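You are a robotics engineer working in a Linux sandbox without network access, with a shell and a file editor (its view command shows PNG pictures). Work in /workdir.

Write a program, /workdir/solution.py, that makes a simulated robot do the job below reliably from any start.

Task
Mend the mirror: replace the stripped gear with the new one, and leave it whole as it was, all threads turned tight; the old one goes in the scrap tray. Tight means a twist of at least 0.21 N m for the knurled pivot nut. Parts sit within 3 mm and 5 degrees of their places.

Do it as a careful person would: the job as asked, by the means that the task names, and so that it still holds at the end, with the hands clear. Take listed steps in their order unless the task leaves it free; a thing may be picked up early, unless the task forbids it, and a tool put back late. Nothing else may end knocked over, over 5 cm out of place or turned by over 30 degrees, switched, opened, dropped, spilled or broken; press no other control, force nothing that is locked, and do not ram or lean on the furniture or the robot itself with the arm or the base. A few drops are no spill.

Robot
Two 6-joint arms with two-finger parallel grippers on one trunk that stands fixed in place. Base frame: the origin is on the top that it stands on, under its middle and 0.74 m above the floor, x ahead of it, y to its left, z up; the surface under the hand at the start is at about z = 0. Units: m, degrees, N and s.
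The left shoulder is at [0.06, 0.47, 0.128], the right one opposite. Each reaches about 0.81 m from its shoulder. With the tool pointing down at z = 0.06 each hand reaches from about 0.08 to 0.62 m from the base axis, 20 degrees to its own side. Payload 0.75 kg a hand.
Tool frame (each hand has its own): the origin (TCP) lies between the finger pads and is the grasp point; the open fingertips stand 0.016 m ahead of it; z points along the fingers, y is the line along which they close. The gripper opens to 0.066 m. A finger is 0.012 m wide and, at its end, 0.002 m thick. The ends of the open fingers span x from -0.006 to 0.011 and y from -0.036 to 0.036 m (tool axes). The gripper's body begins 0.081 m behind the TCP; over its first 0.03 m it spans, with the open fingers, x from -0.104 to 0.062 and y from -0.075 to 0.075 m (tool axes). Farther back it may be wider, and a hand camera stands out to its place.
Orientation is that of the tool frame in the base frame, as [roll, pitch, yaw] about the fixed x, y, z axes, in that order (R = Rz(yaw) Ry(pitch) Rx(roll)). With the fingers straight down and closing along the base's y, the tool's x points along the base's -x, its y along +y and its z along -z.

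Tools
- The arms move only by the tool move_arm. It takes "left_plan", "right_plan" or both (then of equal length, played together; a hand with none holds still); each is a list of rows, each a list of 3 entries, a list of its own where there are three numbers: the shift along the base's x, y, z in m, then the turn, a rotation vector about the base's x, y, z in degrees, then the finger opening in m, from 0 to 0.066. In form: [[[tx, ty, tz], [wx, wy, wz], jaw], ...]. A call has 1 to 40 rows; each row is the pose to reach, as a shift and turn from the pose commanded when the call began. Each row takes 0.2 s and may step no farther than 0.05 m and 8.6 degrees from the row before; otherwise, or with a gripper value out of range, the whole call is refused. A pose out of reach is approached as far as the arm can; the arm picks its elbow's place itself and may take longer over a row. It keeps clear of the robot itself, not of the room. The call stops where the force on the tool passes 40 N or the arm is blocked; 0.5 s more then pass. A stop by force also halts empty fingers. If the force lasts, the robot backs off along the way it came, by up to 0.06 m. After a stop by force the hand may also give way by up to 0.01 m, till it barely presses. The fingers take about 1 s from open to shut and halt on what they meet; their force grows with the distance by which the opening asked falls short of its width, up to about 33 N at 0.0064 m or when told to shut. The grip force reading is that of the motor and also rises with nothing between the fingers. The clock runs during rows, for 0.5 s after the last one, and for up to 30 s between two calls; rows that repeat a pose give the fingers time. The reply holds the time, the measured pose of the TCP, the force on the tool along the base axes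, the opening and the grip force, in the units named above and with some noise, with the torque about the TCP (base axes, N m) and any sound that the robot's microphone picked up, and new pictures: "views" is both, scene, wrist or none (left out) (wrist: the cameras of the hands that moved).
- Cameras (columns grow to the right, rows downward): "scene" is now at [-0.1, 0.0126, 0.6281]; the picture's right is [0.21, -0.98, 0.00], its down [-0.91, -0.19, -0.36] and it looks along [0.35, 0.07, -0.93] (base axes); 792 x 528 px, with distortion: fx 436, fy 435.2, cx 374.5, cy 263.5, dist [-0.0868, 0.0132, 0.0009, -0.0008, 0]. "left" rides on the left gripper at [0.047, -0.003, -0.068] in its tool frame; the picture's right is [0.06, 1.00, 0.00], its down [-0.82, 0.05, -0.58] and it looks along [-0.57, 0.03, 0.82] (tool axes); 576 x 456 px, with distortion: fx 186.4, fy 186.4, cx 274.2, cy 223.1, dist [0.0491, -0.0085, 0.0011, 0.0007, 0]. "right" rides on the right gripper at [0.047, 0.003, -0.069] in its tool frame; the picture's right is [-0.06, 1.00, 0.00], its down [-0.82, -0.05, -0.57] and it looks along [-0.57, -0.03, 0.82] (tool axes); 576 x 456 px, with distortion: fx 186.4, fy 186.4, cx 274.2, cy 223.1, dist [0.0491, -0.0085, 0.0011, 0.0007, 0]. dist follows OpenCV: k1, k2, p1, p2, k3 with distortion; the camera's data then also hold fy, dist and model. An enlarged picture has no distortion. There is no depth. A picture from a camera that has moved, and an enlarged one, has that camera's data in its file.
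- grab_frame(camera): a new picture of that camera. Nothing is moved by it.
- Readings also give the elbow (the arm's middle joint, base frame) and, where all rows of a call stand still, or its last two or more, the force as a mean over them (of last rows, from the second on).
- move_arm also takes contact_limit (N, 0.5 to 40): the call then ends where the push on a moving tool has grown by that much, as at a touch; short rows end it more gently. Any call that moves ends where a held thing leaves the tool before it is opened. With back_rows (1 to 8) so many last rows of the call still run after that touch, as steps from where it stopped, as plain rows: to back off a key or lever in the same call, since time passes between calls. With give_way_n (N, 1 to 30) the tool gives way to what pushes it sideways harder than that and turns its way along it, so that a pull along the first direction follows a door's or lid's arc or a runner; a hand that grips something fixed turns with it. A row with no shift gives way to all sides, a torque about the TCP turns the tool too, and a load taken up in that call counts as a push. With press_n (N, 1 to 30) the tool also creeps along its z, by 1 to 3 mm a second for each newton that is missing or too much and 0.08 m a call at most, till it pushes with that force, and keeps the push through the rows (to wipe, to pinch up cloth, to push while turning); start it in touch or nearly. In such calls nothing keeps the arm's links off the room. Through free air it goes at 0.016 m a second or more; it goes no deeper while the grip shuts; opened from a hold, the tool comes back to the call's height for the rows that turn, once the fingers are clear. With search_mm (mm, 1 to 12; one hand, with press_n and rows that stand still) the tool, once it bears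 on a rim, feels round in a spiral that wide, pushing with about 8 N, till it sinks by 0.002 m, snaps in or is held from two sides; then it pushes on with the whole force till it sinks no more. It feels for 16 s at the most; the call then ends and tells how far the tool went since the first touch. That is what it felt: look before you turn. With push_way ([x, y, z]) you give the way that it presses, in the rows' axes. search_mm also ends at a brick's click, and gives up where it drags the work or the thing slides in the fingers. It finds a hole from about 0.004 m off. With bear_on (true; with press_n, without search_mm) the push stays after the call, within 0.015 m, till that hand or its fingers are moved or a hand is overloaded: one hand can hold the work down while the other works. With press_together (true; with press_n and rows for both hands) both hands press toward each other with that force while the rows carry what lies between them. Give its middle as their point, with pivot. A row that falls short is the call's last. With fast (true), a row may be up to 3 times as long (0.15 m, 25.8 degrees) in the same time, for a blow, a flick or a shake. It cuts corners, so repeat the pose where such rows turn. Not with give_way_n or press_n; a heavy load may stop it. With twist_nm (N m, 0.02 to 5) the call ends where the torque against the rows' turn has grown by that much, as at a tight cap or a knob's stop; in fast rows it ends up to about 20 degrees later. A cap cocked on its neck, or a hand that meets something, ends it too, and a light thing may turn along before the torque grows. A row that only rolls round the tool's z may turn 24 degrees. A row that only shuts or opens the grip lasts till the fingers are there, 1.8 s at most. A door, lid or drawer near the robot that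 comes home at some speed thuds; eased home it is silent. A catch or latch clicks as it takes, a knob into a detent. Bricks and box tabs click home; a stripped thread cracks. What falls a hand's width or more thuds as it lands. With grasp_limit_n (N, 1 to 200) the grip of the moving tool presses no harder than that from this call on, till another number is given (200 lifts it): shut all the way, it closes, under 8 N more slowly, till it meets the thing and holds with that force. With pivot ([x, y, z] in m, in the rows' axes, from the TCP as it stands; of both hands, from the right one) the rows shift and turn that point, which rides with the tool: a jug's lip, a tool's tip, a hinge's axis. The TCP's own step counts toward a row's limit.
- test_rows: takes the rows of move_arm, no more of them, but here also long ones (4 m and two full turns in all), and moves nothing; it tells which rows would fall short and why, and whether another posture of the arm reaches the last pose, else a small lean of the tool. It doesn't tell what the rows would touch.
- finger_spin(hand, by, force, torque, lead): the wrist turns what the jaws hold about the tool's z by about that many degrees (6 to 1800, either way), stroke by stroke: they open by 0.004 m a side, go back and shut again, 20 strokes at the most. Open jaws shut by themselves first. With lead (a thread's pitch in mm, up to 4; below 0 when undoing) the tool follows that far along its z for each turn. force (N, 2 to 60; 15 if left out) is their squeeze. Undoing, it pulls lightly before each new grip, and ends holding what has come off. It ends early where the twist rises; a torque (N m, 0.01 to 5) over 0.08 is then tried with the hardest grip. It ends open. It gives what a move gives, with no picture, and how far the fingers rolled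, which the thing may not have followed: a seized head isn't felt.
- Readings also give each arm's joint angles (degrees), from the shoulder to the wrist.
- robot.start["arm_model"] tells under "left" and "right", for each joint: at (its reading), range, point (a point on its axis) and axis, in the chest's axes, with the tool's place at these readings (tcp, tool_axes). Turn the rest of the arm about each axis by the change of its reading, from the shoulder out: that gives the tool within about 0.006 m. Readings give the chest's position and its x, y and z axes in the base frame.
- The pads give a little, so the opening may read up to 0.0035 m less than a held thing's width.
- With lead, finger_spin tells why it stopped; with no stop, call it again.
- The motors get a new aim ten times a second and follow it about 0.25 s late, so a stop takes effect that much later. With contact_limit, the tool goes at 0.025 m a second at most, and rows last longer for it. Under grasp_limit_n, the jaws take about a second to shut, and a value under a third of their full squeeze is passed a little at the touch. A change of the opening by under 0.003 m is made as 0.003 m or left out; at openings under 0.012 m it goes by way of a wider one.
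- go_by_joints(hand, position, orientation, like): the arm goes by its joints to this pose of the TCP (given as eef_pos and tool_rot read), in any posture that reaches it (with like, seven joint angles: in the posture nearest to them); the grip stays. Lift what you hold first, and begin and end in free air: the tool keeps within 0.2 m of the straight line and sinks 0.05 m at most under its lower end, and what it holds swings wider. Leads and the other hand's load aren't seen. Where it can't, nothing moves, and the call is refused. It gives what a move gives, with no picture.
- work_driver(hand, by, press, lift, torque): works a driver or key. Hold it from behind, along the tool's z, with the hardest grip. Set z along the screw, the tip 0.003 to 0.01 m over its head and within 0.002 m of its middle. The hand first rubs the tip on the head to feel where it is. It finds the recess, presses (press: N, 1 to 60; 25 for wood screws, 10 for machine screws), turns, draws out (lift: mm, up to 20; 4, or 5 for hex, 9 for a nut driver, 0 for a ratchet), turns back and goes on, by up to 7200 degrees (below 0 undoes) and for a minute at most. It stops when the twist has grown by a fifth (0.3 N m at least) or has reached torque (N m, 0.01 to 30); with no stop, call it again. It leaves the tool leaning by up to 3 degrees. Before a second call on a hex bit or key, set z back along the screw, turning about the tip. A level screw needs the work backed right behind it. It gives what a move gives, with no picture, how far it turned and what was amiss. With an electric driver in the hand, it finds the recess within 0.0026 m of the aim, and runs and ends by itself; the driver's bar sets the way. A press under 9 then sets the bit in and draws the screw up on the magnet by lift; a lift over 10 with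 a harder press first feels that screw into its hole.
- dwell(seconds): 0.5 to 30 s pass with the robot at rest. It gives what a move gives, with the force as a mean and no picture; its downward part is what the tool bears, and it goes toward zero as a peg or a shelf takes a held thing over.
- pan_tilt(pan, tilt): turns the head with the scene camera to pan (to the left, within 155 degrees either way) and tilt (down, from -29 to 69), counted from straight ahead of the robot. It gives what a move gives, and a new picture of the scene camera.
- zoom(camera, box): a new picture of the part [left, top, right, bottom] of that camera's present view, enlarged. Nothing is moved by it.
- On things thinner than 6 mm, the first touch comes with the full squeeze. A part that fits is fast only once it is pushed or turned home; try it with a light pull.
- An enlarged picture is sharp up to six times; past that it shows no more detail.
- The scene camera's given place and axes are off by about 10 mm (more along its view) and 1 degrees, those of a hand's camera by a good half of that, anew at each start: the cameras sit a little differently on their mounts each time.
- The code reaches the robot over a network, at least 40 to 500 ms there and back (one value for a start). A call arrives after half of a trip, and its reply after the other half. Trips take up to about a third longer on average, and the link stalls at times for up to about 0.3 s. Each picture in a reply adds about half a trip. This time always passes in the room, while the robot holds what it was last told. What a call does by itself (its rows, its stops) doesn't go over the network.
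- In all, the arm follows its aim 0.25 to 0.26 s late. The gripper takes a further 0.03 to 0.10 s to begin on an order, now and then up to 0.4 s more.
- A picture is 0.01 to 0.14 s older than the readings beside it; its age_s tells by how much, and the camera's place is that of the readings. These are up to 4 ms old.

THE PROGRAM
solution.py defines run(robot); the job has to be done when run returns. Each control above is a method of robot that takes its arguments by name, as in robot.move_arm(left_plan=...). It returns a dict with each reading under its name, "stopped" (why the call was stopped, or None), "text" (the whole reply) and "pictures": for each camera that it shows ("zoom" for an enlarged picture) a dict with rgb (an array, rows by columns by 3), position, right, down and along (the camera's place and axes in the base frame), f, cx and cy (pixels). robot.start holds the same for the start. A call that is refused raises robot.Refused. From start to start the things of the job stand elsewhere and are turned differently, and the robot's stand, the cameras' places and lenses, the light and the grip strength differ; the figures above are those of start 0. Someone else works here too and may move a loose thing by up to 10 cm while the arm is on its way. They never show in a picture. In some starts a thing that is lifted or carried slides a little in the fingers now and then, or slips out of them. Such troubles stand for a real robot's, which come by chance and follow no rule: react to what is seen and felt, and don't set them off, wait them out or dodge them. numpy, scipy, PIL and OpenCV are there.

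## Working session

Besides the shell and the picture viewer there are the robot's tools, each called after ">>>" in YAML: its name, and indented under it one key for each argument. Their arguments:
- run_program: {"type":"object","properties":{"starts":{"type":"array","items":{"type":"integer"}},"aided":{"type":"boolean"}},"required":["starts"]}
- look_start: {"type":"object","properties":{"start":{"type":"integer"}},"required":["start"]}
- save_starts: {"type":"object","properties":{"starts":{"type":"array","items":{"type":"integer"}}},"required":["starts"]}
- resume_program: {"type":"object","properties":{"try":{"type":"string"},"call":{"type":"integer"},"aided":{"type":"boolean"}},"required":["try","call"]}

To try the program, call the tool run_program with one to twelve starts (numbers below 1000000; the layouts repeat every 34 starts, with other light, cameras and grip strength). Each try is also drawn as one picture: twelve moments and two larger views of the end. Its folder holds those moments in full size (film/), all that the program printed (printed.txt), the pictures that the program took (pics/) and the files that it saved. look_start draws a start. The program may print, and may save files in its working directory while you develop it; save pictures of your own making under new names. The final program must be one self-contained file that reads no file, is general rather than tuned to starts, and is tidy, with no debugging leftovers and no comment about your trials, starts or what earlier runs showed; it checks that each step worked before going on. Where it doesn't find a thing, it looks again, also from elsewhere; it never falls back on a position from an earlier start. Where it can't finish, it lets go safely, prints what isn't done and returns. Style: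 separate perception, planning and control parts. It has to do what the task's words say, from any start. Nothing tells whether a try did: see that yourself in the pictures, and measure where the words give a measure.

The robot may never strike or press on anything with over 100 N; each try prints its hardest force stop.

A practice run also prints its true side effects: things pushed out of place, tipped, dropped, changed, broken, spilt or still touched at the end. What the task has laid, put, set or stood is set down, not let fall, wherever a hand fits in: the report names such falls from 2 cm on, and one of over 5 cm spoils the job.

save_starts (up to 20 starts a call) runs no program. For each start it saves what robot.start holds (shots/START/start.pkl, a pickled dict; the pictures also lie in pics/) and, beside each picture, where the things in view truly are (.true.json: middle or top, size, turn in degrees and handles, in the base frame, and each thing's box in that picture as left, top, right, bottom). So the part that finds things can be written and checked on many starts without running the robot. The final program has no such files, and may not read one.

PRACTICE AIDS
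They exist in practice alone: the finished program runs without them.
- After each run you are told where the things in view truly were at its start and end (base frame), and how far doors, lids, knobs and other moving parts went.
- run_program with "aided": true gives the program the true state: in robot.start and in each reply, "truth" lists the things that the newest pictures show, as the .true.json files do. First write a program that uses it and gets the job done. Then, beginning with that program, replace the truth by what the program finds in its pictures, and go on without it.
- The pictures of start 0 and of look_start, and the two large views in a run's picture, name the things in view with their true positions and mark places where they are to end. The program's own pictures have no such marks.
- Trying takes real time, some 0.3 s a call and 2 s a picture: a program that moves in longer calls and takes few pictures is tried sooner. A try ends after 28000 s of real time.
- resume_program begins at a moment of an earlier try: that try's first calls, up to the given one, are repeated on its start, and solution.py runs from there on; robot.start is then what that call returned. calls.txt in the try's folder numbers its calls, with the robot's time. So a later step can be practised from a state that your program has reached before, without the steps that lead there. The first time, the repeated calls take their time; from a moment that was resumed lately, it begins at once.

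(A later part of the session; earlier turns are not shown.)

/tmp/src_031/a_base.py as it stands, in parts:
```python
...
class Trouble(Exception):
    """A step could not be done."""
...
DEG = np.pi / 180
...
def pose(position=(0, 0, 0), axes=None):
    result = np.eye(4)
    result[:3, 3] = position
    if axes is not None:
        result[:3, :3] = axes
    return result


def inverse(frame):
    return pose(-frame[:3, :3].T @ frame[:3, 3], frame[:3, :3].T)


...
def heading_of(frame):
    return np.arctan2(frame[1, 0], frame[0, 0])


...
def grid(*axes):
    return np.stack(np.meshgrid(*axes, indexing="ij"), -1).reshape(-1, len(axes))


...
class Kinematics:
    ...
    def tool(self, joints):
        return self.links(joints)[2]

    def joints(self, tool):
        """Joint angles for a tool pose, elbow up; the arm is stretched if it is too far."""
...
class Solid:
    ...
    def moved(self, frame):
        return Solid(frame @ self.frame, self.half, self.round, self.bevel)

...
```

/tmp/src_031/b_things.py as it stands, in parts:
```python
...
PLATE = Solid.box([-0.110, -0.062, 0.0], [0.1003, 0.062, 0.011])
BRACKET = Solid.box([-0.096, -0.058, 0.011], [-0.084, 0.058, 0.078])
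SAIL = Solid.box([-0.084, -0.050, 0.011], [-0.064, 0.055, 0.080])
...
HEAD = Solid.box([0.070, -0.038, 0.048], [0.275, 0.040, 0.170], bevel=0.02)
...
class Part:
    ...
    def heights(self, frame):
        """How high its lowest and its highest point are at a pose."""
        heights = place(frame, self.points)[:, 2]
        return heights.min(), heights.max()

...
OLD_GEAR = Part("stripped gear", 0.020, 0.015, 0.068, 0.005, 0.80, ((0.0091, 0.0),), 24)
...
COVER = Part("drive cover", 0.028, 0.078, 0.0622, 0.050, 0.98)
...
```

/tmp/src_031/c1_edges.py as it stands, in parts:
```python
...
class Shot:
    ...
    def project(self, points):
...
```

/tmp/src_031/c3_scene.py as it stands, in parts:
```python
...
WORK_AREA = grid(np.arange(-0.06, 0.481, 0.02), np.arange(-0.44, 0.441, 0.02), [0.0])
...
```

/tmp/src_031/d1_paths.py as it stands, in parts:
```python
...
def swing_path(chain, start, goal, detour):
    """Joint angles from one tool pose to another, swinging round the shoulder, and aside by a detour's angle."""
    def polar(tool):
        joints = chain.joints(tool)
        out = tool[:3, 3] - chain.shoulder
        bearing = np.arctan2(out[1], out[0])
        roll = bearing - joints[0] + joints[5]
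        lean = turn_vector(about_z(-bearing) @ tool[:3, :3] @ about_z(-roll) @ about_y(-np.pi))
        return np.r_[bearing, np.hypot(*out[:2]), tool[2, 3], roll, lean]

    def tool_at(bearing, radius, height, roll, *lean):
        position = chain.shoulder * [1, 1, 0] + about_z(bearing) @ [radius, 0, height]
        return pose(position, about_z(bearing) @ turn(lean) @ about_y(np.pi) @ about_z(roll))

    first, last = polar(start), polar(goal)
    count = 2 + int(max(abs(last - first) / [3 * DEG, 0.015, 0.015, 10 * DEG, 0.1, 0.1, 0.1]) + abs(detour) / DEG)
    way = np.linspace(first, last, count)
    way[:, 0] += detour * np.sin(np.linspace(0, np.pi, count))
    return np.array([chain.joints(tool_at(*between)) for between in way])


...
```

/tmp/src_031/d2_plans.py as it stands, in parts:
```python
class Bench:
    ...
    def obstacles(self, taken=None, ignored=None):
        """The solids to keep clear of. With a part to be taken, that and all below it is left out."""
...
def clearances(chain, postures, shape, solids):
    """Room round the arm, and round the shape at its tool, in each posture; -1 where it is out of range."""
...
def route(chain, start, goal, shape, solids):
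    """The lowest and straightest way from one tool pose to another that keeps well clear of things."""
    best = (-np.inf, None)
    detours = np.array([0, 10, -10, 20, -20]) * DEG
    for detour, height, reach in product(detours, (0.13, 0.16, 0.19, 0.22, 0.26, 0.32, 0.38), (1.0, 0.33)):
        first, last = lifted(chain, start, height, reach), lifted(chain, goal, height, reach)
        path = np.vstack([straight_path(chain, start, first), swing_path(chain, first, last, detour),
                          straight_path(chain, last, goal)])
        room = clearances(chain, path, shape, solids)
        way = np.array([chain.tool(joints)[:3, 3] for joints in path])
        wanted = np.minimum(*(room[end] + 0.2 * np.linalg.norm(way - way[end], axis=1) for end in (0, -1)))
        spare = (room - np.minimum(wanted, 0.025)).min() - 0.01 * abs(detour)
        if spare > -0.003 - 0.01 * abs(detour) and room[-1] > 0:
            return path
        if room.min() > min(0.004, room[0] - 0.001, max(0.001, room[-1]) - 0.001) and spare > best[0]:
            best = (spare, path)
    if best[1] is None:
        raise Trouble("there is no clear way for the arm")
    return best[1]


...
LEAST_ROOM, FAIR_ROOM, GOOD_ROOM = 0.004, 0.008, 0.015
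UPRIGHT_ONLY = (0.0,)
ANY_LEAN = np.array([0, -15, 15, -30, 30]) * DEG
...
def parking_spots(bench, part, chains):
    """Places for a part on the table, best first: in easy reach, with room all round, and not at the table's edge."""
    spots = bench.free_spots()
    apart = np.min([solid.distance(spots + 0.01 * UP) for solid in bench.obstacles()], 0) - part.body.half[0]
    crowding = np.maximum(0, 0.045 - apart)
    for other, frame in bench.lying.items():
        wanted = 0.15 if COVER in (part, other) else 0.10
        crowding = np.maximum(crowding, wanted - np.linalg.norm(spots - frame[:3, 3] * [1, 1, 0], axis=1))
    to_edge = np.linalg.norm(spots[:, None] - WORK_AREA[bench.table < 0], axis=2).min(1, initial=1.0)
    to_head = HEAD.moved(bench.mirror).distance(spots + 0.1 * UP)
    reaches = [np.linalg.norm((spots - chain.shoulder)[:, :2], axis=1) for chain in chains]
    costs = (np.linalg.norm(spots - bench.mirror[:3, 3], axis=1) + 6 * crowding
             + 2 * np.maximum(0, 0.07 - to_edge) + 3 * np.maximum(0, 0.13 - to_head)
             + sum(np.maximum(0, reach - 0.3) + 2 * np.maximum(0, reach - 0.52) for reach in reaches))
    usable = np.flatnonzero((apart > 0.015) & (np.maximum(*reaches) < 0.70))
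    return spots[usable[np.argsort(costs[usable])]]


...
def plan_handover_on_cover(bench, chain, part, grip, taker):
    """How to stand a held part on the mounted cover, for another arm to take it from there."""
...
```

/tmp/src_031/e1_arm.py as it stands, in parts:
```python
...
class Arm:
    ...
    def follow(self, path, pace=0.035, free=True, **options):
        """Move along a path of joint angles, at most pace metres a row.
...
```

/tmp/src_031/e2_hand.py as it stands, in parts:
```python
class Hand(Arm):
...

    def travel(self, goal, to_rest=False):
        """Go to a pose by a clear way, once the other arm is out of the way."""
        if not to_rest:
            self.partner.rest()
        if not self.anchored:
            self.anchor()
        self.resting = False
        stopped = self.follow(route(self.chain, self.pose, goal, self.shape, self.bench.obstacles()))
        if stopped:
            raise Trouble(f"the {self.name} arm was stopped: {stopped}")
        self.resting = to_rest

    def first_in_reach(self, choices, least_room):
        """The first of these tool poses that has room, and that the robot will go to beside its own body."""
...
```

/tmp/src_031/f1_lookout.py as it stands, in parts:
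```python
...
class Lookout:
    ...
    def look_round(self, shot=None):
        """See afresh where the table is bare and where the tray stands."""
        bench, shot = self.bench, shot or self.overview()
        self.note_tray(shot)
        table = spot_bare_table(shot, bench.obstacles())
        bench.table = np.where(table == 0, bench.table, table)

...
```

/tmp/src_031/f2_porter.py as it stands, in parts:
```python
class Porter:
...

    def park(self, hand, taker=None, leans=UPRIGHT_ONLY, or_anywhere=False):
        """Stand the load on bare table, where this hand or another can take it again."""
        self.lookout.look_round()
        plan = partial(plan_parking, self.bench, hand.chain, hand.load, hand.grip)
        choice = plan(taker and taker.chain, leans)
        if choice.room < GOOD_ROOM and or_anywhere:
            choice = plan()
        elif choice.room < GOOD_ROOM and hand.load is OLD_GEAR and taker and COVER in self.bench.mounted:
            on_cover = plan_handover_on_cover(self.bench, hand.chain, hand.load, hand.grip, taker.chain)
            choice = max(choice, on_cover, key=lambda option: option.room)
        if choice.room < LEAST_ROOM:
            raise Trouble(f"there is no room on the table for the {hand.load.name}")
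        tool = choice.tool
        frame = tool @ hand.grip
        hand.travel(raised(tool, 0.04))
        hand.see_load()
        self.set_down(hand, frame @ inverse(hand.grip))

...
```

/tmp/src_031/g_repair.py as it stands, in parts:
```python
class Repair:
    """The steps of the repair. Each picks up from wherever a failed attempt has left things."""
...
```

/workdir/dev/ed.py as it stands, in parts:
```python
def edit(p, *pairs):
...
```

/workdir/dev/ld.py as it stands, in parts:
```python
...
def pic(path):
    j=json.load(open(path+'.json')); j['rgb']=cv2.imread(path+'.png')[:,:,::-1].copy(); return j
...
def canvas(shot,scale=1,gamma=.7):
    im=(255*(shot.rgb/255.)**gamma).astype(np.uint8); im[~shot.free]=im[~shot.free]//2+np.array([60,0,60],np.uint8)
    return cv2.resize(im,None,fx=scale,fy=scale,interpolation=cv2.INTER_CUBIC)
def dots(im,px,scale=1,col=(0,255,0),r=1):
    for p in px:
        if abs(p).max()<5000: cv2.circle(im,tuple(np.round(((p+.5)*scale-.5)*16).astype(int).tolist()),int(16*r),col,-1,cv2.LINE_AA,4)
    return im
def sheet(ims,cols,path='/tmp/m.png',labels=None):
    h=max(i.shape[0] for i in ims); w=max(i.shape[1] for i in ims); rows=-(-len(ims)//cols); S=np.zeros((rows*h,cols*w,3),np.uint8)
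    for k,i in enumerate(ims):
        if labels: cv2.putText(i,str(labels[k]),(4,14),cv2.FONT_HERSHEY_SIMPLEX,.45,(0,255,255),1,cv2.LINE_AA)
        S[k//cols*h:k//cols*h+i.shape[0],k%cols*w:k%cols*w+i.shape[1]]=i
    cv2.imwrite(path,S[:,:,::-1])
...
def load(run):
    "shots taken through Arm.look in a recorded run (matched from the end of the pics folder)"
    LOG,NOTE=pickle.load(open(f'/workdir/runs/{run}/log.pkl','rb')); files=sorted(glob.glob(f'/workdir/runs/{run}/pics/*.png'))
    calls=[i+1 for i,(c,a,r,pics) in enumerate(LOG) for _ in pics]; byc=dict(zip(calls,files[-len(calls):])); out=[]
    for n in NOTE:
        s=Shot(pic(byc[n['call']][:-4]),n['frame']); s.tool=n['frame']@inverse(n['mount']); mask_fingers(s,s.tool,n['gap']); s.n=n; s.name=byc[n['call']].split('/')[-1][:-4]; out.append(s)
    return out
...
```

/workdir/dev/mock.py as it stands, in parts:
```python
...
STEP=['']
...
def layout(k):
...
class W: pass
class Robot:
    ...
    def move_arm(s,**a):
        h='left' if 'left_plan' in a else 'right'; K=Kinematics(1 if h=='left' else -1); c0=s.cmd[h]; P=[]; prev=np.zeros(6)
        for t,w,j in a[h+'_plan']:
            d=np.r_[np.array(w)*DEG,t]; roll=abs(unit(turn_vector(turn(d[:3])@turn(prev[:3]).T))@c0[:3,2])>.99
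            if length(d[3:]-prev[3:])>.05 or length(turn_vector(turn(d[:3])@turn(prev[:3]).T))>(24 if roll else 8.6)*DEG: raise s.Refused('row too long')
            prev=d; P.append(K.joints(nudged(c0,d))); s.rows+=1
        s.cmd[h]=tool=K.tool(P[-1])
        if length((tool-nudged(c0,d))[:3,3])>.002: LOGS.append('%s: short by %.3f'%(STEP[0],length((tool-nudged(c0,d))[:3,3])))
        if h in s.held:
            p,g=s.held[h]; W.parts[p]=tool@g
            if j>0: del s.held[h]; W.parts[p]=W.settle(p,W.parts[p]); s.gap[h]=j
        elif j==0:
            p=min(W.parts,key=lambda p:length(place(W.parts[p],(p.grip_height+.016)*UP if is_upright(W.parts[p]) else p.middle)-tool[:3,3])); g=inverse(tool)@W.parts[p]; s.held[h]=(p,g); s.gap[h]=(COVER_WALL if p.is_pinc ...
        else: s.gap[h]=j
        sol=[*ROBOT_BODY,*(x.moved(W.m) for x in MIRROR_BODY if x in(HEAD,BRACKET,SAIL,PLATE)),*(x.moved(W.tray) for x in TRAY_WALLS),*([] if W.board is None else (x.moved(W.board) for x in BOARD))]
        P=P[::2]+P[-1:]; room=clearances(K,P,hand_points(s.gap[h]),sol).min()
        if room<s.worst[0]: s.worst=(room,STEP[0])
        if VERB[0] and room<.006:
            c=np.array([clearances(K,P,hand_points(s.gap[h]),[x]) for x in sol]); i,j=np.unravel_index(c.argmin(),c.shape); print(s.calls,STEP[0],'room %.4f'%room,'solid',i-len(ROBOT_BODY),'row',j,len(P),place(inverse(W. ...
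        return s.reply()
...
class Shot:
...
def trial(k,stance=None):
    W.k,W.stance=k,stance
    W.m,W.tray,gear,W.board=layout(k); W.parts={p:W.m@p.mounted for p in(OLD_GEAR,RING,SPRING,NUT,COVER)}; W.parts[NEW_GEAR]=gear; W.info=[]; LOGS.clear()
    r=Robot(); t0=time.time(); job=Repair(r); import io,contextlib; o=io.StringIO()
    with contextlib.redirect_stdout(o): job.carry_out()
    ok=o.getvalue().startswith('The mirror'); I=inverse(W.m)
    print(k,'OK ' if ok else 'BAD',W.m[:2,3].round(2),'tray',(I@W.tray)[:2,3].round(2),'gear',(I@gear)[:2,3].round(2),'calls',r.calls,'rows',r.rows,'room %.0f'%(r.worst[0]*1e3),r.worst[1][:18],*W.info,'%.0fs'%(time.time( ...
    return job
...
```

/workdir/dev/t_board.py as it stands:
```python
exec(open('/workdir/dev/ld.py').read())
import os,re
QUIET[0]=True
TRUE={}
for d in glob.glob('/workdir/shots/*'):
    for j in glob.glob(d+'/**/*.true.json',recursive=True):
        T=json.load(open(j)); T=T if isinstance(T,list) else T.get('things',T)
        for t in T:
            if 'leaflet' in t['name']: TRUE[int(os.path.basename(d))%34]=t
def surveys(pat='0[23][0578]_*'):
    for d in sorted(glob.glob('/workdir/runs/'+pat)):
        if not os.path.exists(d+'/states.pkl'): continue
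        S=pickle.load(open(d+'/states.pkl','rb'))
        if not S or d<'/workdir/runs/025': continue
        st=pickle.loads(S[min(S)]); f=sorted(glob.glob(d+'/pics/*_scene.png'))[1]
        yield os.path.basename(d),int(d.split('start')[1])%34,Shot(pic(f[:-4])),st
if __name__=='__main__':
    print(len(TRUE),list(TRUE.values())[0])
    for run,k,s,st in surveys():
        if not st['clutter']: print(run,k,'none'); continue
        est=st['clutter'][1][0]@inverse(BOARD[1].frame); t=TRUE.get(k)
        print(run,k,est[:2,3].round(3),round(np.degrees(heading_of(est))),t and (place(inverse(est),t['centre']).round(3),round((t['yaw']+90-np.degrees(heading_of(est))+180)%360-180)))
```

View /workdir/runs/031_start77/film.png

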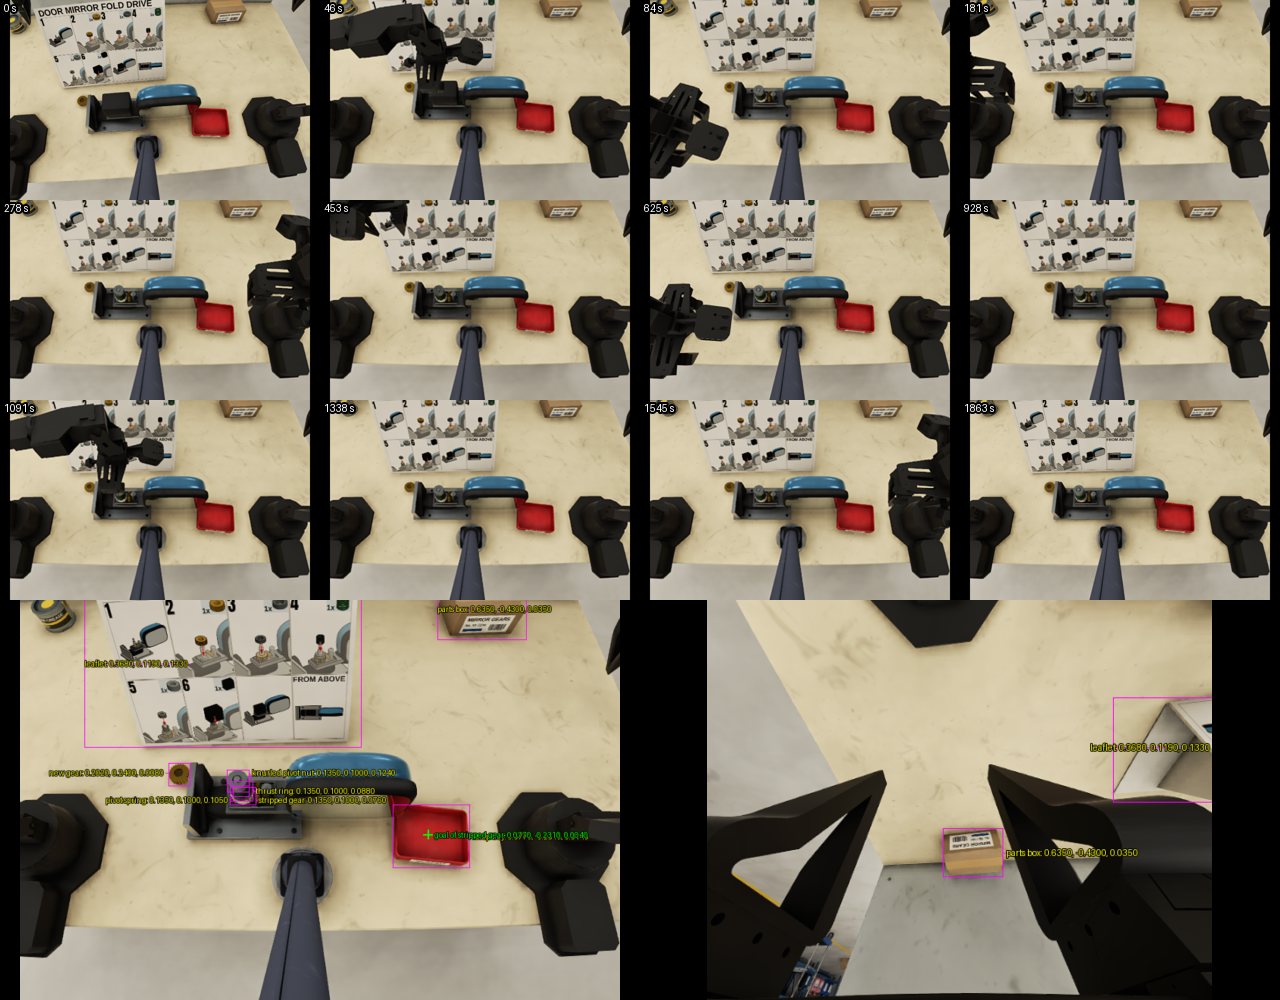

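```bash
cd /workdir && grep -n "WORK_AREA" src/*.py | cut -c1-170; grep -n "route(" src/*.py dev/*.py | cut -c1-160; cat > /tmp/t6.py <<'EOF'
exec(open('/workdir/dev/t_board.py').read().split("if __name__")[0]) if False else exec(open('/workdir/dev/ld.py').read())
# table map of recorded runs, wider area
WIDE=grid(np.arange(-0.20, 0.561, 0.02), np.arange(-0.44, 0.441, 0.02), [0.0])
ims=[];L=[]
for run in sys.argv[1:]:
    LOG,NOTE=pickle.load(open(f'runs/{run}/log.pkl','rb')); files=sorted(glob.glob(f'/workdir/runs/{run}/pics/*.png'))
    calls=[i+1 for i,(c,a,r,pics) in enumerate(LOG) for _ in pics]; byc=dict(zip(calls,files[-len(calls):]))
    c=[i+1 for i,l in enumerate(LOG) if l[0]=='pan_tilt'][0]
    s=Shot(pic(byc[c][:-4])); im=canvas(s,1,1.0)
    for x in (-0.14,-0.06,0.48): dots(im,s.project(grid([x],np.arange(-.44,.441,.02),[0.])),1,(0,0,255),1.5)
    ims.append(cv2.resize(im,None,fx=.7,fy=.7,interpolation=cv2.INTER_AREA)); L.append(run)
sheet(ims,3,labels=L)
EOF
python3 /tmp/t6.py 031_start77 031_start102 031_start114 031_start107 031_start113 031_start121 030_start70 030_start72 030_start76
```

```text
src/c3_scene.py:5:WORK_AREA = grid(np.arange(-0.06, 0.481, 0.02), np.arange(-0.44, 0.441, 0.02), [0.0])
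src/c3_scene.py:13:        pixels = shot.project(WORK_AREA[WORK_AREA[:, 0] < 0.3])
src/c3_scene.py:39:            if np.all(abs(points.mean(0) - WORK_AREA.mean(0)) < [0.42, 0.62, 1.0]):
src/c3_scene.py:129:    pixels = shot.project(WORK_AREA[:, None] + around)
src/d2_plans.py:10:        self.table = np.zeros(len(WORK_AREA), int)
src/d2_plans.py:29:        bare = WORK_AREA[self.table > 0, :2]
src/d2_plans.py:32:        free = (self.table >= 0) & (Delaunay(bare).find_simplex(WORK_AREA[:, :2], tol=1e-6) >= 0)
src/d2_plans.py:34:            free &= np.linalg.norm(WORK_AREA - spot, axis=1) > 0.05
src/d2_plans.py:35:        return WORK_AREA[free]
src/d2_plans.py:255:    to_edge = np.linalg.norm(spots[:, None] - WORK_AREA[bench.table < 0], axis=2).min(1, initial=1.0)
src/d2_plans.py:113:def route(chain, start, goal, shape, solids):
src/e2_hand.py:44:        stopped = self.follow(route(self.chain, self.pose, goal, self.shape, self.bench.obstacles()))
src/e2_hand.py:55:                way = route(self.chain, self.pose, above, self.shape, self.bench.obstacles())
dev/t_plan.py:19:            route(K[0],b.mirror@raised(part.mounted,.146-part.seat)@tool_on(part,np.pi),raised(tool,.04),loaded_shape(part,grip,2*part.radius),
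dev/t_plan.py:32:        route(K[1],raised(g.tool,.025),lifted(K[1],tool,.12),loaded_shape(OLD_GEAR,grip,.04),b.obstacles())
```

View /tmp/m.png

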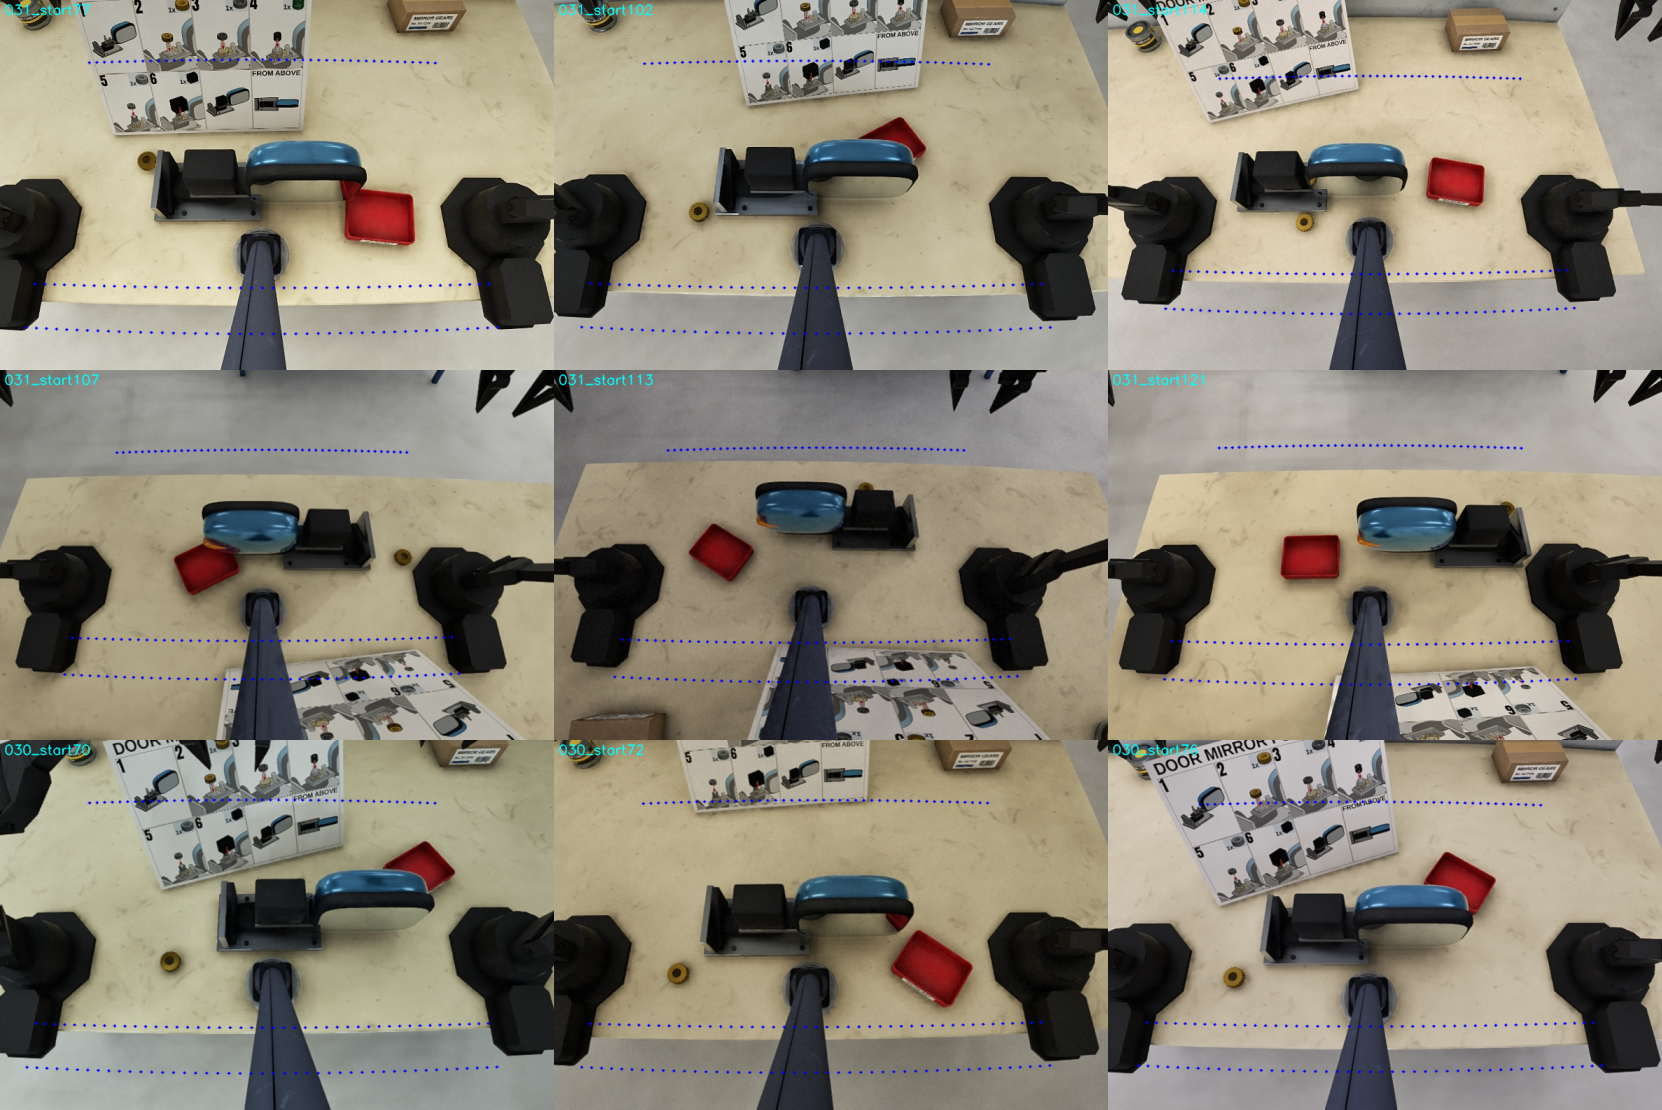

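```bash
cd /workdir && python3 - <<'EOF'
exec(open('dev/ed.py').read())
edit('src/c3_scene.py',
('WORK_AREA = grid(np.arange(-0.06, 0.481, 0.02)','WORK_AREA = grid(np.arange(-0.12, 0.481, 0.02)'),
('WORK_AREA[WORK_AREA[:, 0] < 0.3]','WORK_AREA[abs(WORK_AREA[:, 0] - 0.11) < 0.18]'),
('< [0.42, 0.62, 1.0]','< [0.40, 0.62, 1.0]'))
edit('src/d1_paths.py',
('''    """Joint angles from one tool pose to another, swinging round the shoulder, and aside by a detour's angle."""''',
 '''    """Joint angles from one tool pose to another, swinging round the shoulder, and aside by a detour's angle.

    The height changes in the middle part of the way.
    """'''),
('''    way = np.linspace(first, last, count)
    way[:, 0] += detour * np.sin(np.linspace(0, np.pi, count))
''','''    way, shares = np.linspace(first, last, count), np.linspace(0, 1, count)
    way[:, 0] += detour * np.sin(np.pi * shares)
    way[:, 2] = np.interp(shares, [0.35, 0.75] if first[2] > last[2] else [0.25, 0.65], [first[2], last[2]])
'''),
('[3 * DEG, 0.015, 0.015, 10 * DEG, 0.1, 0.1, 0.1]','[3 * DEG, 0.015, 0.006, 10 * DEG, 0.1, 0.1, 0.1]'))
edit('src/d2_plans.py',
('def route(chain, start, goal, shape, solids):','def route(chain, start, goal, shape, solids, lowest):'),
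('''    for detour, height, reach in product(detours, (0.13, 0.16, 0.19, 0.22, 0.26, 0.32, 0.38), (1.0, 0.33)):
''','''    heights = [height for height in (0.07, 0.10, 0.13, 0.16, 0.19, 0.22, 0.26, 0.32, 0.38) if height >= lowest]
    for detour, height, reach in product(detours, heights, (1.0, 0.33)):
'''),
('2 * np.maximum(0, 0.07 - to_edge)','4 * np.maximum(0, 0.08 - to_edge)'))
edit('src/e2_hand.py',
('''    def travel(self, goal, to_rest=False):''','''    def way_to(self, goal):
        """A load is carried low; an empty hand stays over any part that may have been moved."""
        return route(self.chain, self.pose, goal, self.shape, self.bench.obstacles(), 0.07 if self.load else 0.13)

    def travel(self, goal, to_rest=False):'''),
('self.follow(route(self.chain, self.pose, goal, self.shape, self.bench.obstacles()))','self.follow(self.way_to(goal))'),
('way = route(self.chain, self.pose, above, self.shape, self.bench.obstacles())','way = self.way_to(above)'))
edit('dev/mock.py',
("            p,g=s.held[h]; W.parts[p]=tool@g\n","            p,g=s.held[h]; W.parts[p]=tool@g\n            if len(P)>4:\n                for q in P:\n                    f=K.tool(q)@g; x=f[0,3]; e=x+.085 if heading_of(W.m)<0 else W.m[0,3]+.225-x; W.carry.append((p.heights(f)[0],e))\n"),
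("W.info=[]; LOGS.clear()","W.info=[]; W.carry=[]; LOGS.clear()"),
("    print(k,'OK '","    c=np.array(W.carry); W.info.append('risk %.1f edge %.0f'%((np.maximum(c[:,0],0)/np.maximum(c[:,1],.02))[c[:,1]<.15].sum()/10,1e3*c[:,1].min()))\n    print(k,'OK '"),
("if x in(HEAD,BRACKET,SAIL,PLATE))","if x in(HEAD,BRACKET,PLATE))"))
EOF
cat > /tmp/mk.sh <<'EOF'
cd /workdir; (OMP_NUM_THREADS=1 python3 dev/mock.py $1 > /tmp/o0.txt 2>&1 & OMP_NUM_THREADS=1 python3 dev/mock.py $2 > /tmp/o1.txt 2>&1; wait); cat /tmp/o0.txt /tmp/o1.txt | sed 's/tray.*calls/calls/' | cut -c1-190
EOF
sh /tmp/mk.sh 0:10 10:20; mv src /tmp/src_new; cp -r /tmp/src_031 src; sh /tmp/mk.sh 0:10 10:20 | sed 's/.*risk/risk/' | cut -c1-20 | tr '\n' ';'; rm -r src; mv /tmp/src_new src
```

```text
0 OK  [0.14 0.1 ] calls 166 rows 963 room -0 put on the new gea stroke 220 risk 6.2 edge 85 10s 
1 OK  [0.14 0.1 ] calls 166 rows 999 room 0 take off the strip stroke 220 risk 2.5 edge 105 10s 
2 OK  [0.14 0.  ] calls 180 rows 1153 room -0 put on the new gea stroke 220 risk 0.7 edge 136 48s 
3 OK  [0.14 0.1 ] calls 166 rows 967 room -0 put on the new gea stroke 220 risk 1.9 edge 105 12s 
4 OK  [0.14 0.1 ] calls 166 rows 1025 room 0 take off the strip stroke 220 risk 5.2 edge 85 16s 
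5 OK  [ 0.16 -0.15] calls 168 rows 1078 room -0 put on the new gea stroke 220 risk 11.1 edge 70 15s 
6 OK  [ 0.16 -0.1 ] calls 167 rows 1008 room -0 put on the new gea stroke 220 risk 7.0 edge 90 11s 
7 OK  [0.14 0.1 ] calls 166 rows 1048 room -0 put on the new gea stroke 220 risk 6.1 edge 85 24s 
8 OK  [0.14 0.1 ] calls 166 rows 1012 room -0 put on the new gea stroke 220 risk 10.3 edge 45 29s 
9 OK  [0.14 0.1 ] calls 180 rows 1086 room -0 put on the new gea stroke 220 risk 7.6 edge 65 38s 
10 OK  [ 0.12 -0.05] calls 166 rows 984 room -0 put on the new gea stroke 190 risk 4.1 edge 60 15s 
11 OK  [ 0.22 -0.15] calls 166 rows 1009 room -0 take off the strip stroke 220 risk 5.7 edge 80 14s 
12 OK  [0.14 0.2 ] calls 182 rows 1066 room -0 put on the new gea stroke 220 risk 4.6 edge 65 23s 
13 OK  [0.14 0.1 ] calls 166 rows 1011 room -0 put on the new gea stroke 220 risk 6.2 edge 85 12s 
14 OK  [ 0.16 -0.1 ] calls 180 rows 1089 room -0 take off the strip stroke 220 risk 6.0 edge 70 17s 
15 OK  [0.14 0.  ] calls 168 rows 1018 room -0 put on the new gea stroke 220 risk 2.6 edge 105 10s 
16 OK  [ 0.22 -0.15] calls 166 rows 1007 room -0 put on the new gea stroke 220 risk 4.9 edge 85 19s 
17 OK  [ 0.16 -0.1 ] calls 166 rows 1019 room -0 put on the new gea stroke 220 risk 6.4 edge 90 14s 
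18 OK  [0.14 0.1 ] calls 181 rows 1175 room -0 put on the new gea stroke 220 risk 10.0 edge 65 53s 
19 OK  [ 0.16 -0.25] calls 167 rows 1052 room -0 put on the new gea stroke 220 risk 11.7 edge 70 15s 
risk 6.0 edge 85 10s;risk 5.8 edge 85 10s;risk 11.3 edge 45 58;risk 1.9 edge 105 11;risk 6.9 edge 65 15s;risk 10.5 edge 70 13;risk 6.9 edge 90 10s;risk 16.0 edge 17 28;risk 13.8 edge 45 29;risk 8.0 edge 65 36s;risk 4.9 edge 60 13s;risk 5.7 edge 80 13s;risk 10.3 edge 45 23;risk 6.6 edge 65 10s;risk 7.0 edge 70 16s;risk 2.6 edge 105 9s;risk 4.8 edge 80 13s;risk 6.2 edge 90 13s;risk 8.2 edge 65 49s;risk 13.9 edge 70 14;
```

```bash
cd /workdir; sh /tmp/mk.sh 100:115 115:130
```

```text
100 OK  [ 0.22 -0.15] calls 166 rows 989 room -0 put on the new gea stroke 220 risk 6.0 edge 80 10s 
101 BAD [ 0.22 -0.15] calls 94 rows 520 room -0 take off the strip stroke 220 risk 2.4 edge 80 9s ['put on the new gear: no hand can get at the new gear']
102 OK  [0.18 0.25] calls 166 rows 966 room -0 put on the new gea stroke 220 risk 1.7 edge 105 17s 
103 OK  [ 0.22 -0.15] calls 168 rows 1009 room -0 put on the new gea stroke 220 risk 6.5 edge 80 11s 
104 OK  [0.14 0.2 ] calls 166 rows 1012 room -0 put on the new gea stroke 220 risk 2.4 edge 85 20s 
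105 OK  [ 0.22 -0.2 ] calls 181 rows 1081 room -0 put on the new gea stroke 220 risk 2.3 edge 100 37s 
106 OK  [ 0.26 -0.1 ] calls 166 rows 1005 room -0 put on the new gea stroke 220 risk 0.8 edge 105 20s 
107 OK  [ 0.26 -0.15] calls 167 rows 991 room -0 put on the new gea stroke 220 risk 0.0 edge 186 17s 
108 OK  [ 0.22 -0.2 ] calls 170 rows 1095 room -0 put on the new gea stroke 220 risk 3.3 edge 100 25s 
109 OK  [0.22 0.  ] calls 181 rows 1099 room -0 put on the new gea stroke 220 risk 1.6 edge 99 32s 
110 OK  [ 0.22 -0.2 ] calls 168 rows 1018 room 0 take off the strip stroke 220 risk 7.2 edge 100 20s 
111 OK  [0.18 0.1 ] calls 180 rows 1075 room -0 put on the new gea stroke 220 risk 1.8 edge 105 39s 
112 OK  [0.18 0.15] calls 209 rows 1256 room -0 put on the new gea stroke 220 risk 1.9 edge 105 43s 
113 OK  [ 0.16 -0.1 ] calls 166 rows 1029 room 0 take off the strip stroke 220 risk 9.6 edge 90 11s 
114 OK  [0.12 0.15] calls 166 rows 1099 room -0 put on the new gea stroke 220 risk 8.6 edge 65 16s 
115 OK  [0.18 0.25] calls 195 rows 1158 room -0 take off the strip stroke 220 risk 1.8 edge 105 18s 
116 OK  [0.18 0.1 ] calls 166 rows 990 room -0 put on the new gea stroke 220 risk 1.8 edge 105 17s 
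117 BAD [0.12 0.2 ] calls 178 rows 947 room -0 put on the new gea stroke 220 risk 16.5 edge 45 129s ['lay the stripped gear in the scrap tray: there is no clear way for the arm']
118 OK  [0.22 0.  ] calls 166 rows 1026 room -0 put on the new gea stroke 220 risk 2.6 edge 82 10s 
119 OK  [ 0.22 -0.15] calls 166 rows 992 room -0 put on the new gea stroke 220 risk 4.4 edge 80 15s 
120 OK  [0.14 0.2 ] calls 166 rows 993 room 0 take off the strip stroke 220 risk 6.5 edge 45 27s 
121 OK  [0.14 0.15] calls 166 rows 1003 room -0 put on the new gea stroke 220 risk 6.3 edge 85 16s 
122 OK  [ 0.26 -0.1 ] calls 167 rows 1036 room -0 put on the new gea stroke 220 risk 0.0 edge 162 15s 
123 OK  [ 0.16 -0.15] calls 166 rows 1009 room -0 put on the new gea stroke 220 risk 7.4 edge 70 15s 
124 OK  [0.18 0.1 ] calls 166 rows 1012 room -0 put on the new gea stroke 220 risk 1.8 edge 105 13s 
125 OK  [ 0.26 -0.1 ] calls 166 rows 1009 room -0 put on the new gea stroke 220 risk 1.4 edge 112 18s 
126 OK  [0.14 0.1 ] calls 180 rows 1097 room -0 put on the new gea stroke 220 risk 1.9 edge 105 36s 
127 OK  [ 0.16 -0.1 ] calls 166 rows 1020 room -0 put on the new gea stroke 220 risk 5.2 edge 90 13s 
128 OK  [ 0.22 -0.15] calls 166 rows 995 room -0 put on the new gea stroke 220 risk 6.4 edge 80 11s 
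129 OK  [0.14 0.1 ] calls 166 rows 983 room -0 put on the new gea stroke 220 risk 2.6 edge 105 15s 
```

```bash
cd /workdir && cat > /tmp/t7.py <<'EOF'
import sys; sys.argv=['x']
src=open('/workdir/dev/mock.py').read().split("if __name__")[0]; exec(src)
for k in (101,117):
    m,tray,gear,board=layout(k); I=inverse(m)
    print(k,'mirror',m[:2,3],np.degrees(heading_of(m)),'tray',(I@tray)[:2,3],tray[:2,3],'gear',(I@gear)[:2,3],gear[:2,3],'board',(I@board)[:2,3])
for k in range(20):
    m,tray,gear,board=layout(k); I=inverse(m)
    print(k,m[:2,3].round(3),'tray',(I@tray)[:2,3].round(2),'gear',(I@gear)[:2,3].round(2),'board',None if board is None else (I@board)[:2,3].round(2))
job=trial(117); b=job.bench
print({p.name:(inverse(W.m)@f)[:3,3] for p,f in b.lying.items()},[(h.name,h.load and h.load.name,h.pose[:3,3]) for h in job.hands])
EOF
python3 /tmp/t7.py | cut -c1-250
```

```text
101 mirror [ 0.215 -0.15 ] 90.0 tray [0.3913 0.0237] [0.1913 0.2413] gear [0.1268 0.1034] [ 0.1116 -0.0232] board [0.0569 0.3767]
117 mirror [0.115 0.2  ] -90.0 tray [0.3447 0.1224] [ 0.2374 -0.1447] gear [-0.2099  0.126 ] [0.241  0.4099] board [-0.0556  0.199 ]
0 [0.135 0.101] tray [0.26 0.09] gear [-0.15 -0.06] board [0.13 0.23]
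1 [0.135 0.101] tray [ 0.31 -0.01] gear [0.03 0.14] board [-0.03  0.29]
2 [0.135 0.001] tray [0.32 0.11] gear [-0.2  -0.08] board [-0.04  0.14]
3 [0.135 0.101] tray [0.26 0.12] gear [-0.15  0.06] board [0.15 0.29]
4 [0.135 0.101] tray [ 0.34 -0.09] gear [-0.16 -0.1 ] board [0.03 0.31]
5 [ 0.165 -0.151] tray [0.28 0.05] gear [-0.2   0.03] board [0.02 0.27]
6 [ 0.165 -0.101] tray [ 0.32 -0.03] gear [-0.23  0.07] board [0.11 0.31]
7 [0.135 0.101] tray [ 0.31 -0.13] gear [-0.15 -0.11] board [-0.07  0.22]
8 [0.135 0.101] tray [0.3  0.12] gear [-0.17 -0.09] board [-0.04  0.14]
9 [0.135 0.101] tray [ 0.33 -0.06] gear [-0.14  0.07] board [-0.03  0.14]
10 [ 0.115 -0.051] tray [ 0.32 -0.11] gear [-0.17  0.06] board [-0.04  0.21]
11 [ 0.215 -0.151] tray [0.37 0.07] gear [ 0.01 -0.12] board [-0.11  0.31]
12 [0.135 0.201] tray [0.41 0.01] gear [ 0.05 -0.09] board [-0.04  0.24]
13 [0.135 0.101] tray [ 0.33 -0.01] gear [-0.15 -0.06] board [0.08 0.2 ]
14 [ 0.165 -0.101] tray [0.34 0.05] gear [ 0.15 -0.11] board [0.06 0.26]
15 [0.135 0.001] tray [ 0.27 -0.07] gear [-0.24  0.07] board [0.1  0.22]
16 [ 0.215 -0.151] tray [0.42 0.07] gear [-0.25 -0.04] board None
17 [ 0.165 -0.101] tray [0.37 0.11] gear [-0.21 -0.12] board [0.04 0.29]
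18 [0.135 0.101] tray [ 0.3  -0.07] gear [-0.26  0.05] board [0.   0.14]
19 [ 0.165 -0.251] tray [0.39 0.04] gear [-0.1  -0.09] board [0.13 0.3 ]
117 BAD [0.12 0.2 ] tray [0.34 0.12] gear [-0.21  0.13] calls 178 rows 947 room -0 put on the new gea stroke 220 risk 16.5 edge 45 124s ['lay the stripped gear in the scrap tray: there is no clear way for the arm']
{'stripped gear': array([-0.14 ,  0.125,  0.   ])} [('left', None, array([0.26 , 0.47 , 0.268])), ('right', None, array([ 0.26 , -0.47 ,  0.268]))]
```

```bash
cd /workdir && cat > /tmp/t7.py <<'EOF'
import sys; sys.argv=['x']
src=open('/workdir/dev/mock.py').read().split("if __name__")[0]; exec(src)
_route=route; N=[0]
def route(chain,start,goal,shape,solids,lowest):
    try: return _route(chain,start,goal,shape,solids,lowest)
    except Trouble:
        N[0]+=1
        if N[0]<4: print(STEP[0],'no way',chain.shoulder[1],start[:3,3],goal[:3,3],np.degrees(chain.joints(goal)).round(0),'room',clearances(chain,[chain.joints(start),chain.joints(goal)],shape,solids), sys._getframe(2).f_code.co_name,sys._getframe(3).f_code.co_name)
        raise
Repair.ATTEMPTS=2
job=trial(117)
ANY_LEAN.resize(7,refcheck=False); ANY_LEAN[5:]=[-45*DEG,45*DEG]
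trial(101)
EOF
python3 /tmp/t7.py | cut -c1-250
```

```text
117 BAD [0.12 0.2 ] tray [0.34 0.12] gear [-0.21  0.13] calls 166 rows 929 room -0 put on the new gea stroke 220 risk 16.5 edge 45 50s ['lay the stripped gear in the scrap tray: there is no clear way for the arm']
101 BAD [ 0.22 -0.15] tray [0.39 0.02] gear [0.13 0.1 ] calls 82 rows 484 room -0 take off the strip stroke 220 risk 2.4 edge 80 6s ['put on the new gear: no hand can get at the new gear']
```

```bash
cd /workdir && sed -i 's/f_code.co_name)$/f_code.co_name,file=sys.stderr)/' /tmp/t7.py && sed -i 's/^trial(101)/job=trial(101); b=job.bench; [print(h.name,[(round(c.room,4),np.degrees(h.chain.joints(c.tool)).round(0)) for c in plan_grasps(h.chain,NEW_GEAR,W.parts[NEW_GEAR],b.obstacles(NEW_GEAR),ANY_LEAN)[:3]]) for h in job.hands]/' /tmp/t7.py && python3 /tmp/t7.py 2>&1| cut -c1-350
```

```text
lay the stripped gear in the scrap tray no way 0.47 [-0.041   0.1583  0.046 ] [ 0.26  -0.022  0.061] [-68.  40.  62.   0.  78.  22.] room [0.03 0.01] travel park
lay the stripped gear in the scrap tray no way 0.47 [-0.041   0.1583  0.12  ] [ 0.26  -0.022  0.061] [-68.  40.  62.   0.  78.  22.] room [0.03 0.01] travel park
117 BAD [0.12 0.2 ] tray [0.34 0.12] gear [-0.21  0.13] calls 166 rows 929 room -0 put on the new gea stroke 220 risk 16.5 edge 45 51s ['lay the stripped gear in the scrap tray: there is no clear way for the arm']
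101 BAD [ 0.22 -0.15] tray [0.39 0.02] gear [0.13 0.1 ] calls 82 rows 484 room -0 take off the strip stroke 220 risk 2.4 edge 80 6s ['put on the new gear: no hand can get at the new gear']
left [(np.float64(-0.0068), array([-88.,  45.,  61.,   8.,  86.,  31.])), (np.float64(-0.0065), array([ -88.,   63.,   30.,   10.,  115., -161.])), (np.float64(-0.0079), array([ -90.,   58.,   40.,   15.,  108., -149.]))]
right [(np.float64(-0.0065), array([ 86.,  15., 120., -19.,  17.,  28.])), (np.float64(-0.0065), array([ 90.,  16., 118., -37.,  24.,  61.])), (np.float64(-0.0068), array([  87.,   20.,  107.,  -10.,   41., -146.]))]
```

```bash
cd /workdir && python3 - <<'EOF'
exec(open('dev/ed.py').read())
edit('src/f2_porter.py',
(('    def park(self, hand,','        frame = tool @ hand.grip'),
'''    def choose_parking(self, hand, taker, leans, or_anywhere):
        """The tool's pose at which to let go of the load; a spot that the arm cannot get to is shunned."""
        bench, part = self.bench, hand.load
        plan = partial(plan_parking, bench, hand.chain, part, hand.grip)
        for _ in range(4):
            choice = plan(taker and taker.chain, leans)
            if choice.room < GOOD_ROOM and or_anywhere:
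                choice = plan()
            elif choice.room < GOOD_ROOM and part is OLD_GEAR and taker and COVER in bench.mounted:
                on_cover = plan_handover_on_cover(bench, hand.chain, part, hand.grip, taker.chain)
                choice = max(choice, on_cover, key=lambda option: option.room)
            if choice.room <= LEAST_ROOM:
                break
            if hand.first_in_reach([choice], LEAST_ROOM) is not None:
                return choice.tool
            bench.shunned.append(choice.tool[:3, 3] * [1, 1, 0])
        raise Trouble(f"there is no room on the table for the {part.name}")

    def park(self, hand, taker=None, leans=UPRIGHT_ONLY, or_anywhere=False):
        """Stand the load on bare table, where this hand or another can take it again."""
        self.lookout.look_round()
        tool = self.choose_parking(hand, taker, leans, or_anywhere)
'''))
EOF
sh /tmp/mk.sh "117 130:140" "140:154"
```

```text
117 BAD [0.12 0.2 ] calls 178 rows 947 room -0 put on the new gea stroke 220 risk 16.5 edge 45 161s ['lay the stripped gear in the scrap tray: there is no clear way for the arm']
130 OK  [ 0.12 -0.15] calls 166 rows 951 room -0 put on the new gea stroke 220 risk 8.1 edge 40 11s 
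131 OK  [0.14 0.1 ] calls 166 rows 987 room 0 take off the strip stroke 220 risk 2.6 edge 105 17s 
132 OK  [ 0.22 -0.25] calls 166 rows 994 room -0 put on the new gea stroke 220 risk 5.6 edge 100 24s 
133 OK  [ 0.26 -0.1 ] calls 166 rows 1022 room -0 put on the new gea stroke 220 risk 0.0 edge 166 19s 
134 BAD [0.14 0.25] calls 124 rows 714 room -0 put on the new gea stroke 220 risk 7.0 edge 45 94s ['take off the stripped gear: there is no clear way for the arm', 'put on the thrust ring: t
135 OK  [ 0.22 -0.1 ] calls 166 rows 1014 room -0 put on the new gea stroke 220 risk 4.7 edge 80 17s 
136 OK  [ 0.16 -0.25] calls 167 rows 1035 room -0 put on the new gea stroke 220 risk 11.1 edge 70 14s 
137 OK  [0.12 0.1 ] calls 166 rows 985 room -0 put on the new gea stroke 220 risk 3.0 edge 105 13s 
138 OK  [ 0.26 -0.1 ] calls 166 rows 1003 room -0 put on the new gea stroke 220 risk 1.7 edge 102 14s 
139 OK  [0.12 0.05] calls 166 rows 1023 room -0 put on the new gea stroke 190 risk 3.6 edge 83 18s 
140 BAD [0.12 0.  ] calls 71 rows 385 room 12 take off the pivot risk 0.0 edge 200 3s ['take off the pivot nut: there is no room to turn the nut']
141 OK  [0.18 0.25] calls 166 rows 1046 room -0 put on the new gea stroke 220 risk 1.7 edge 105 13s 
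142 OK  [ 0.26 -0.05] calls 168 rows 1006 room -0 put on the new gea stroke 220 risk 0.0 edge 177 20s 
143 OK  [ 0.16 -0.15] calls 167 rows 982 room -0 put on the new gea stroke 220 risk 6.4 edge 70 15s 
144 OK  [ 0.16 -0.05] calls 166 rows 1007 room -0 put on the new gea stroke 220 risk 2.2 edge 79 13s 
145 OK  [ 0.26 -0.15] calls 166 rows 1016 room -0 put on the new gea stroke 220 risk 0.9 edge 111 21s 
146 OK  [ 0.16 -0.15] calls 166 rows 973 room 0 take off the strip stroke 220 risk 7.5 edge 70 11s 
147 OK  [ 0.16 -0.25] calls 167 rows 1023 room -0 put on the new gea stroke 220 risk 11.8 edge 70 14s 
148 OK  [ 0.12 -0.1 ] calls 166 rows 1004 room -0 put on the new gea stroke 220 risk 8.9 edge 60 16s 
149 OK  [ 0.26 -0.1 ] calls 166 rows 1018 room -0 put on the new gea stroke 220 risk 0.0 edge 154 20s 
150 OK  [0.18 0.1 ] calls 167 rows 1007 room -0 put on the new gea stroke 220 risk 1.8 edge 105 16s 
151 OK  [ 0.12 -0.1 ] calls 166 rows 985 room -0 put on the new gea stroke 220 risk 9.5 edge 60 18s 
152 OK  [ 0.26 -0.2 ] calls 166 rows 984 room -0 put on the new gea stroke 220 risk 0.0 edge 204 19s 
153 OK  [0.18 0.2 ] calls 180 rows 1105 room -0 put on the new gea stroke 220 risk 1.7 edge 105 15s 
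```

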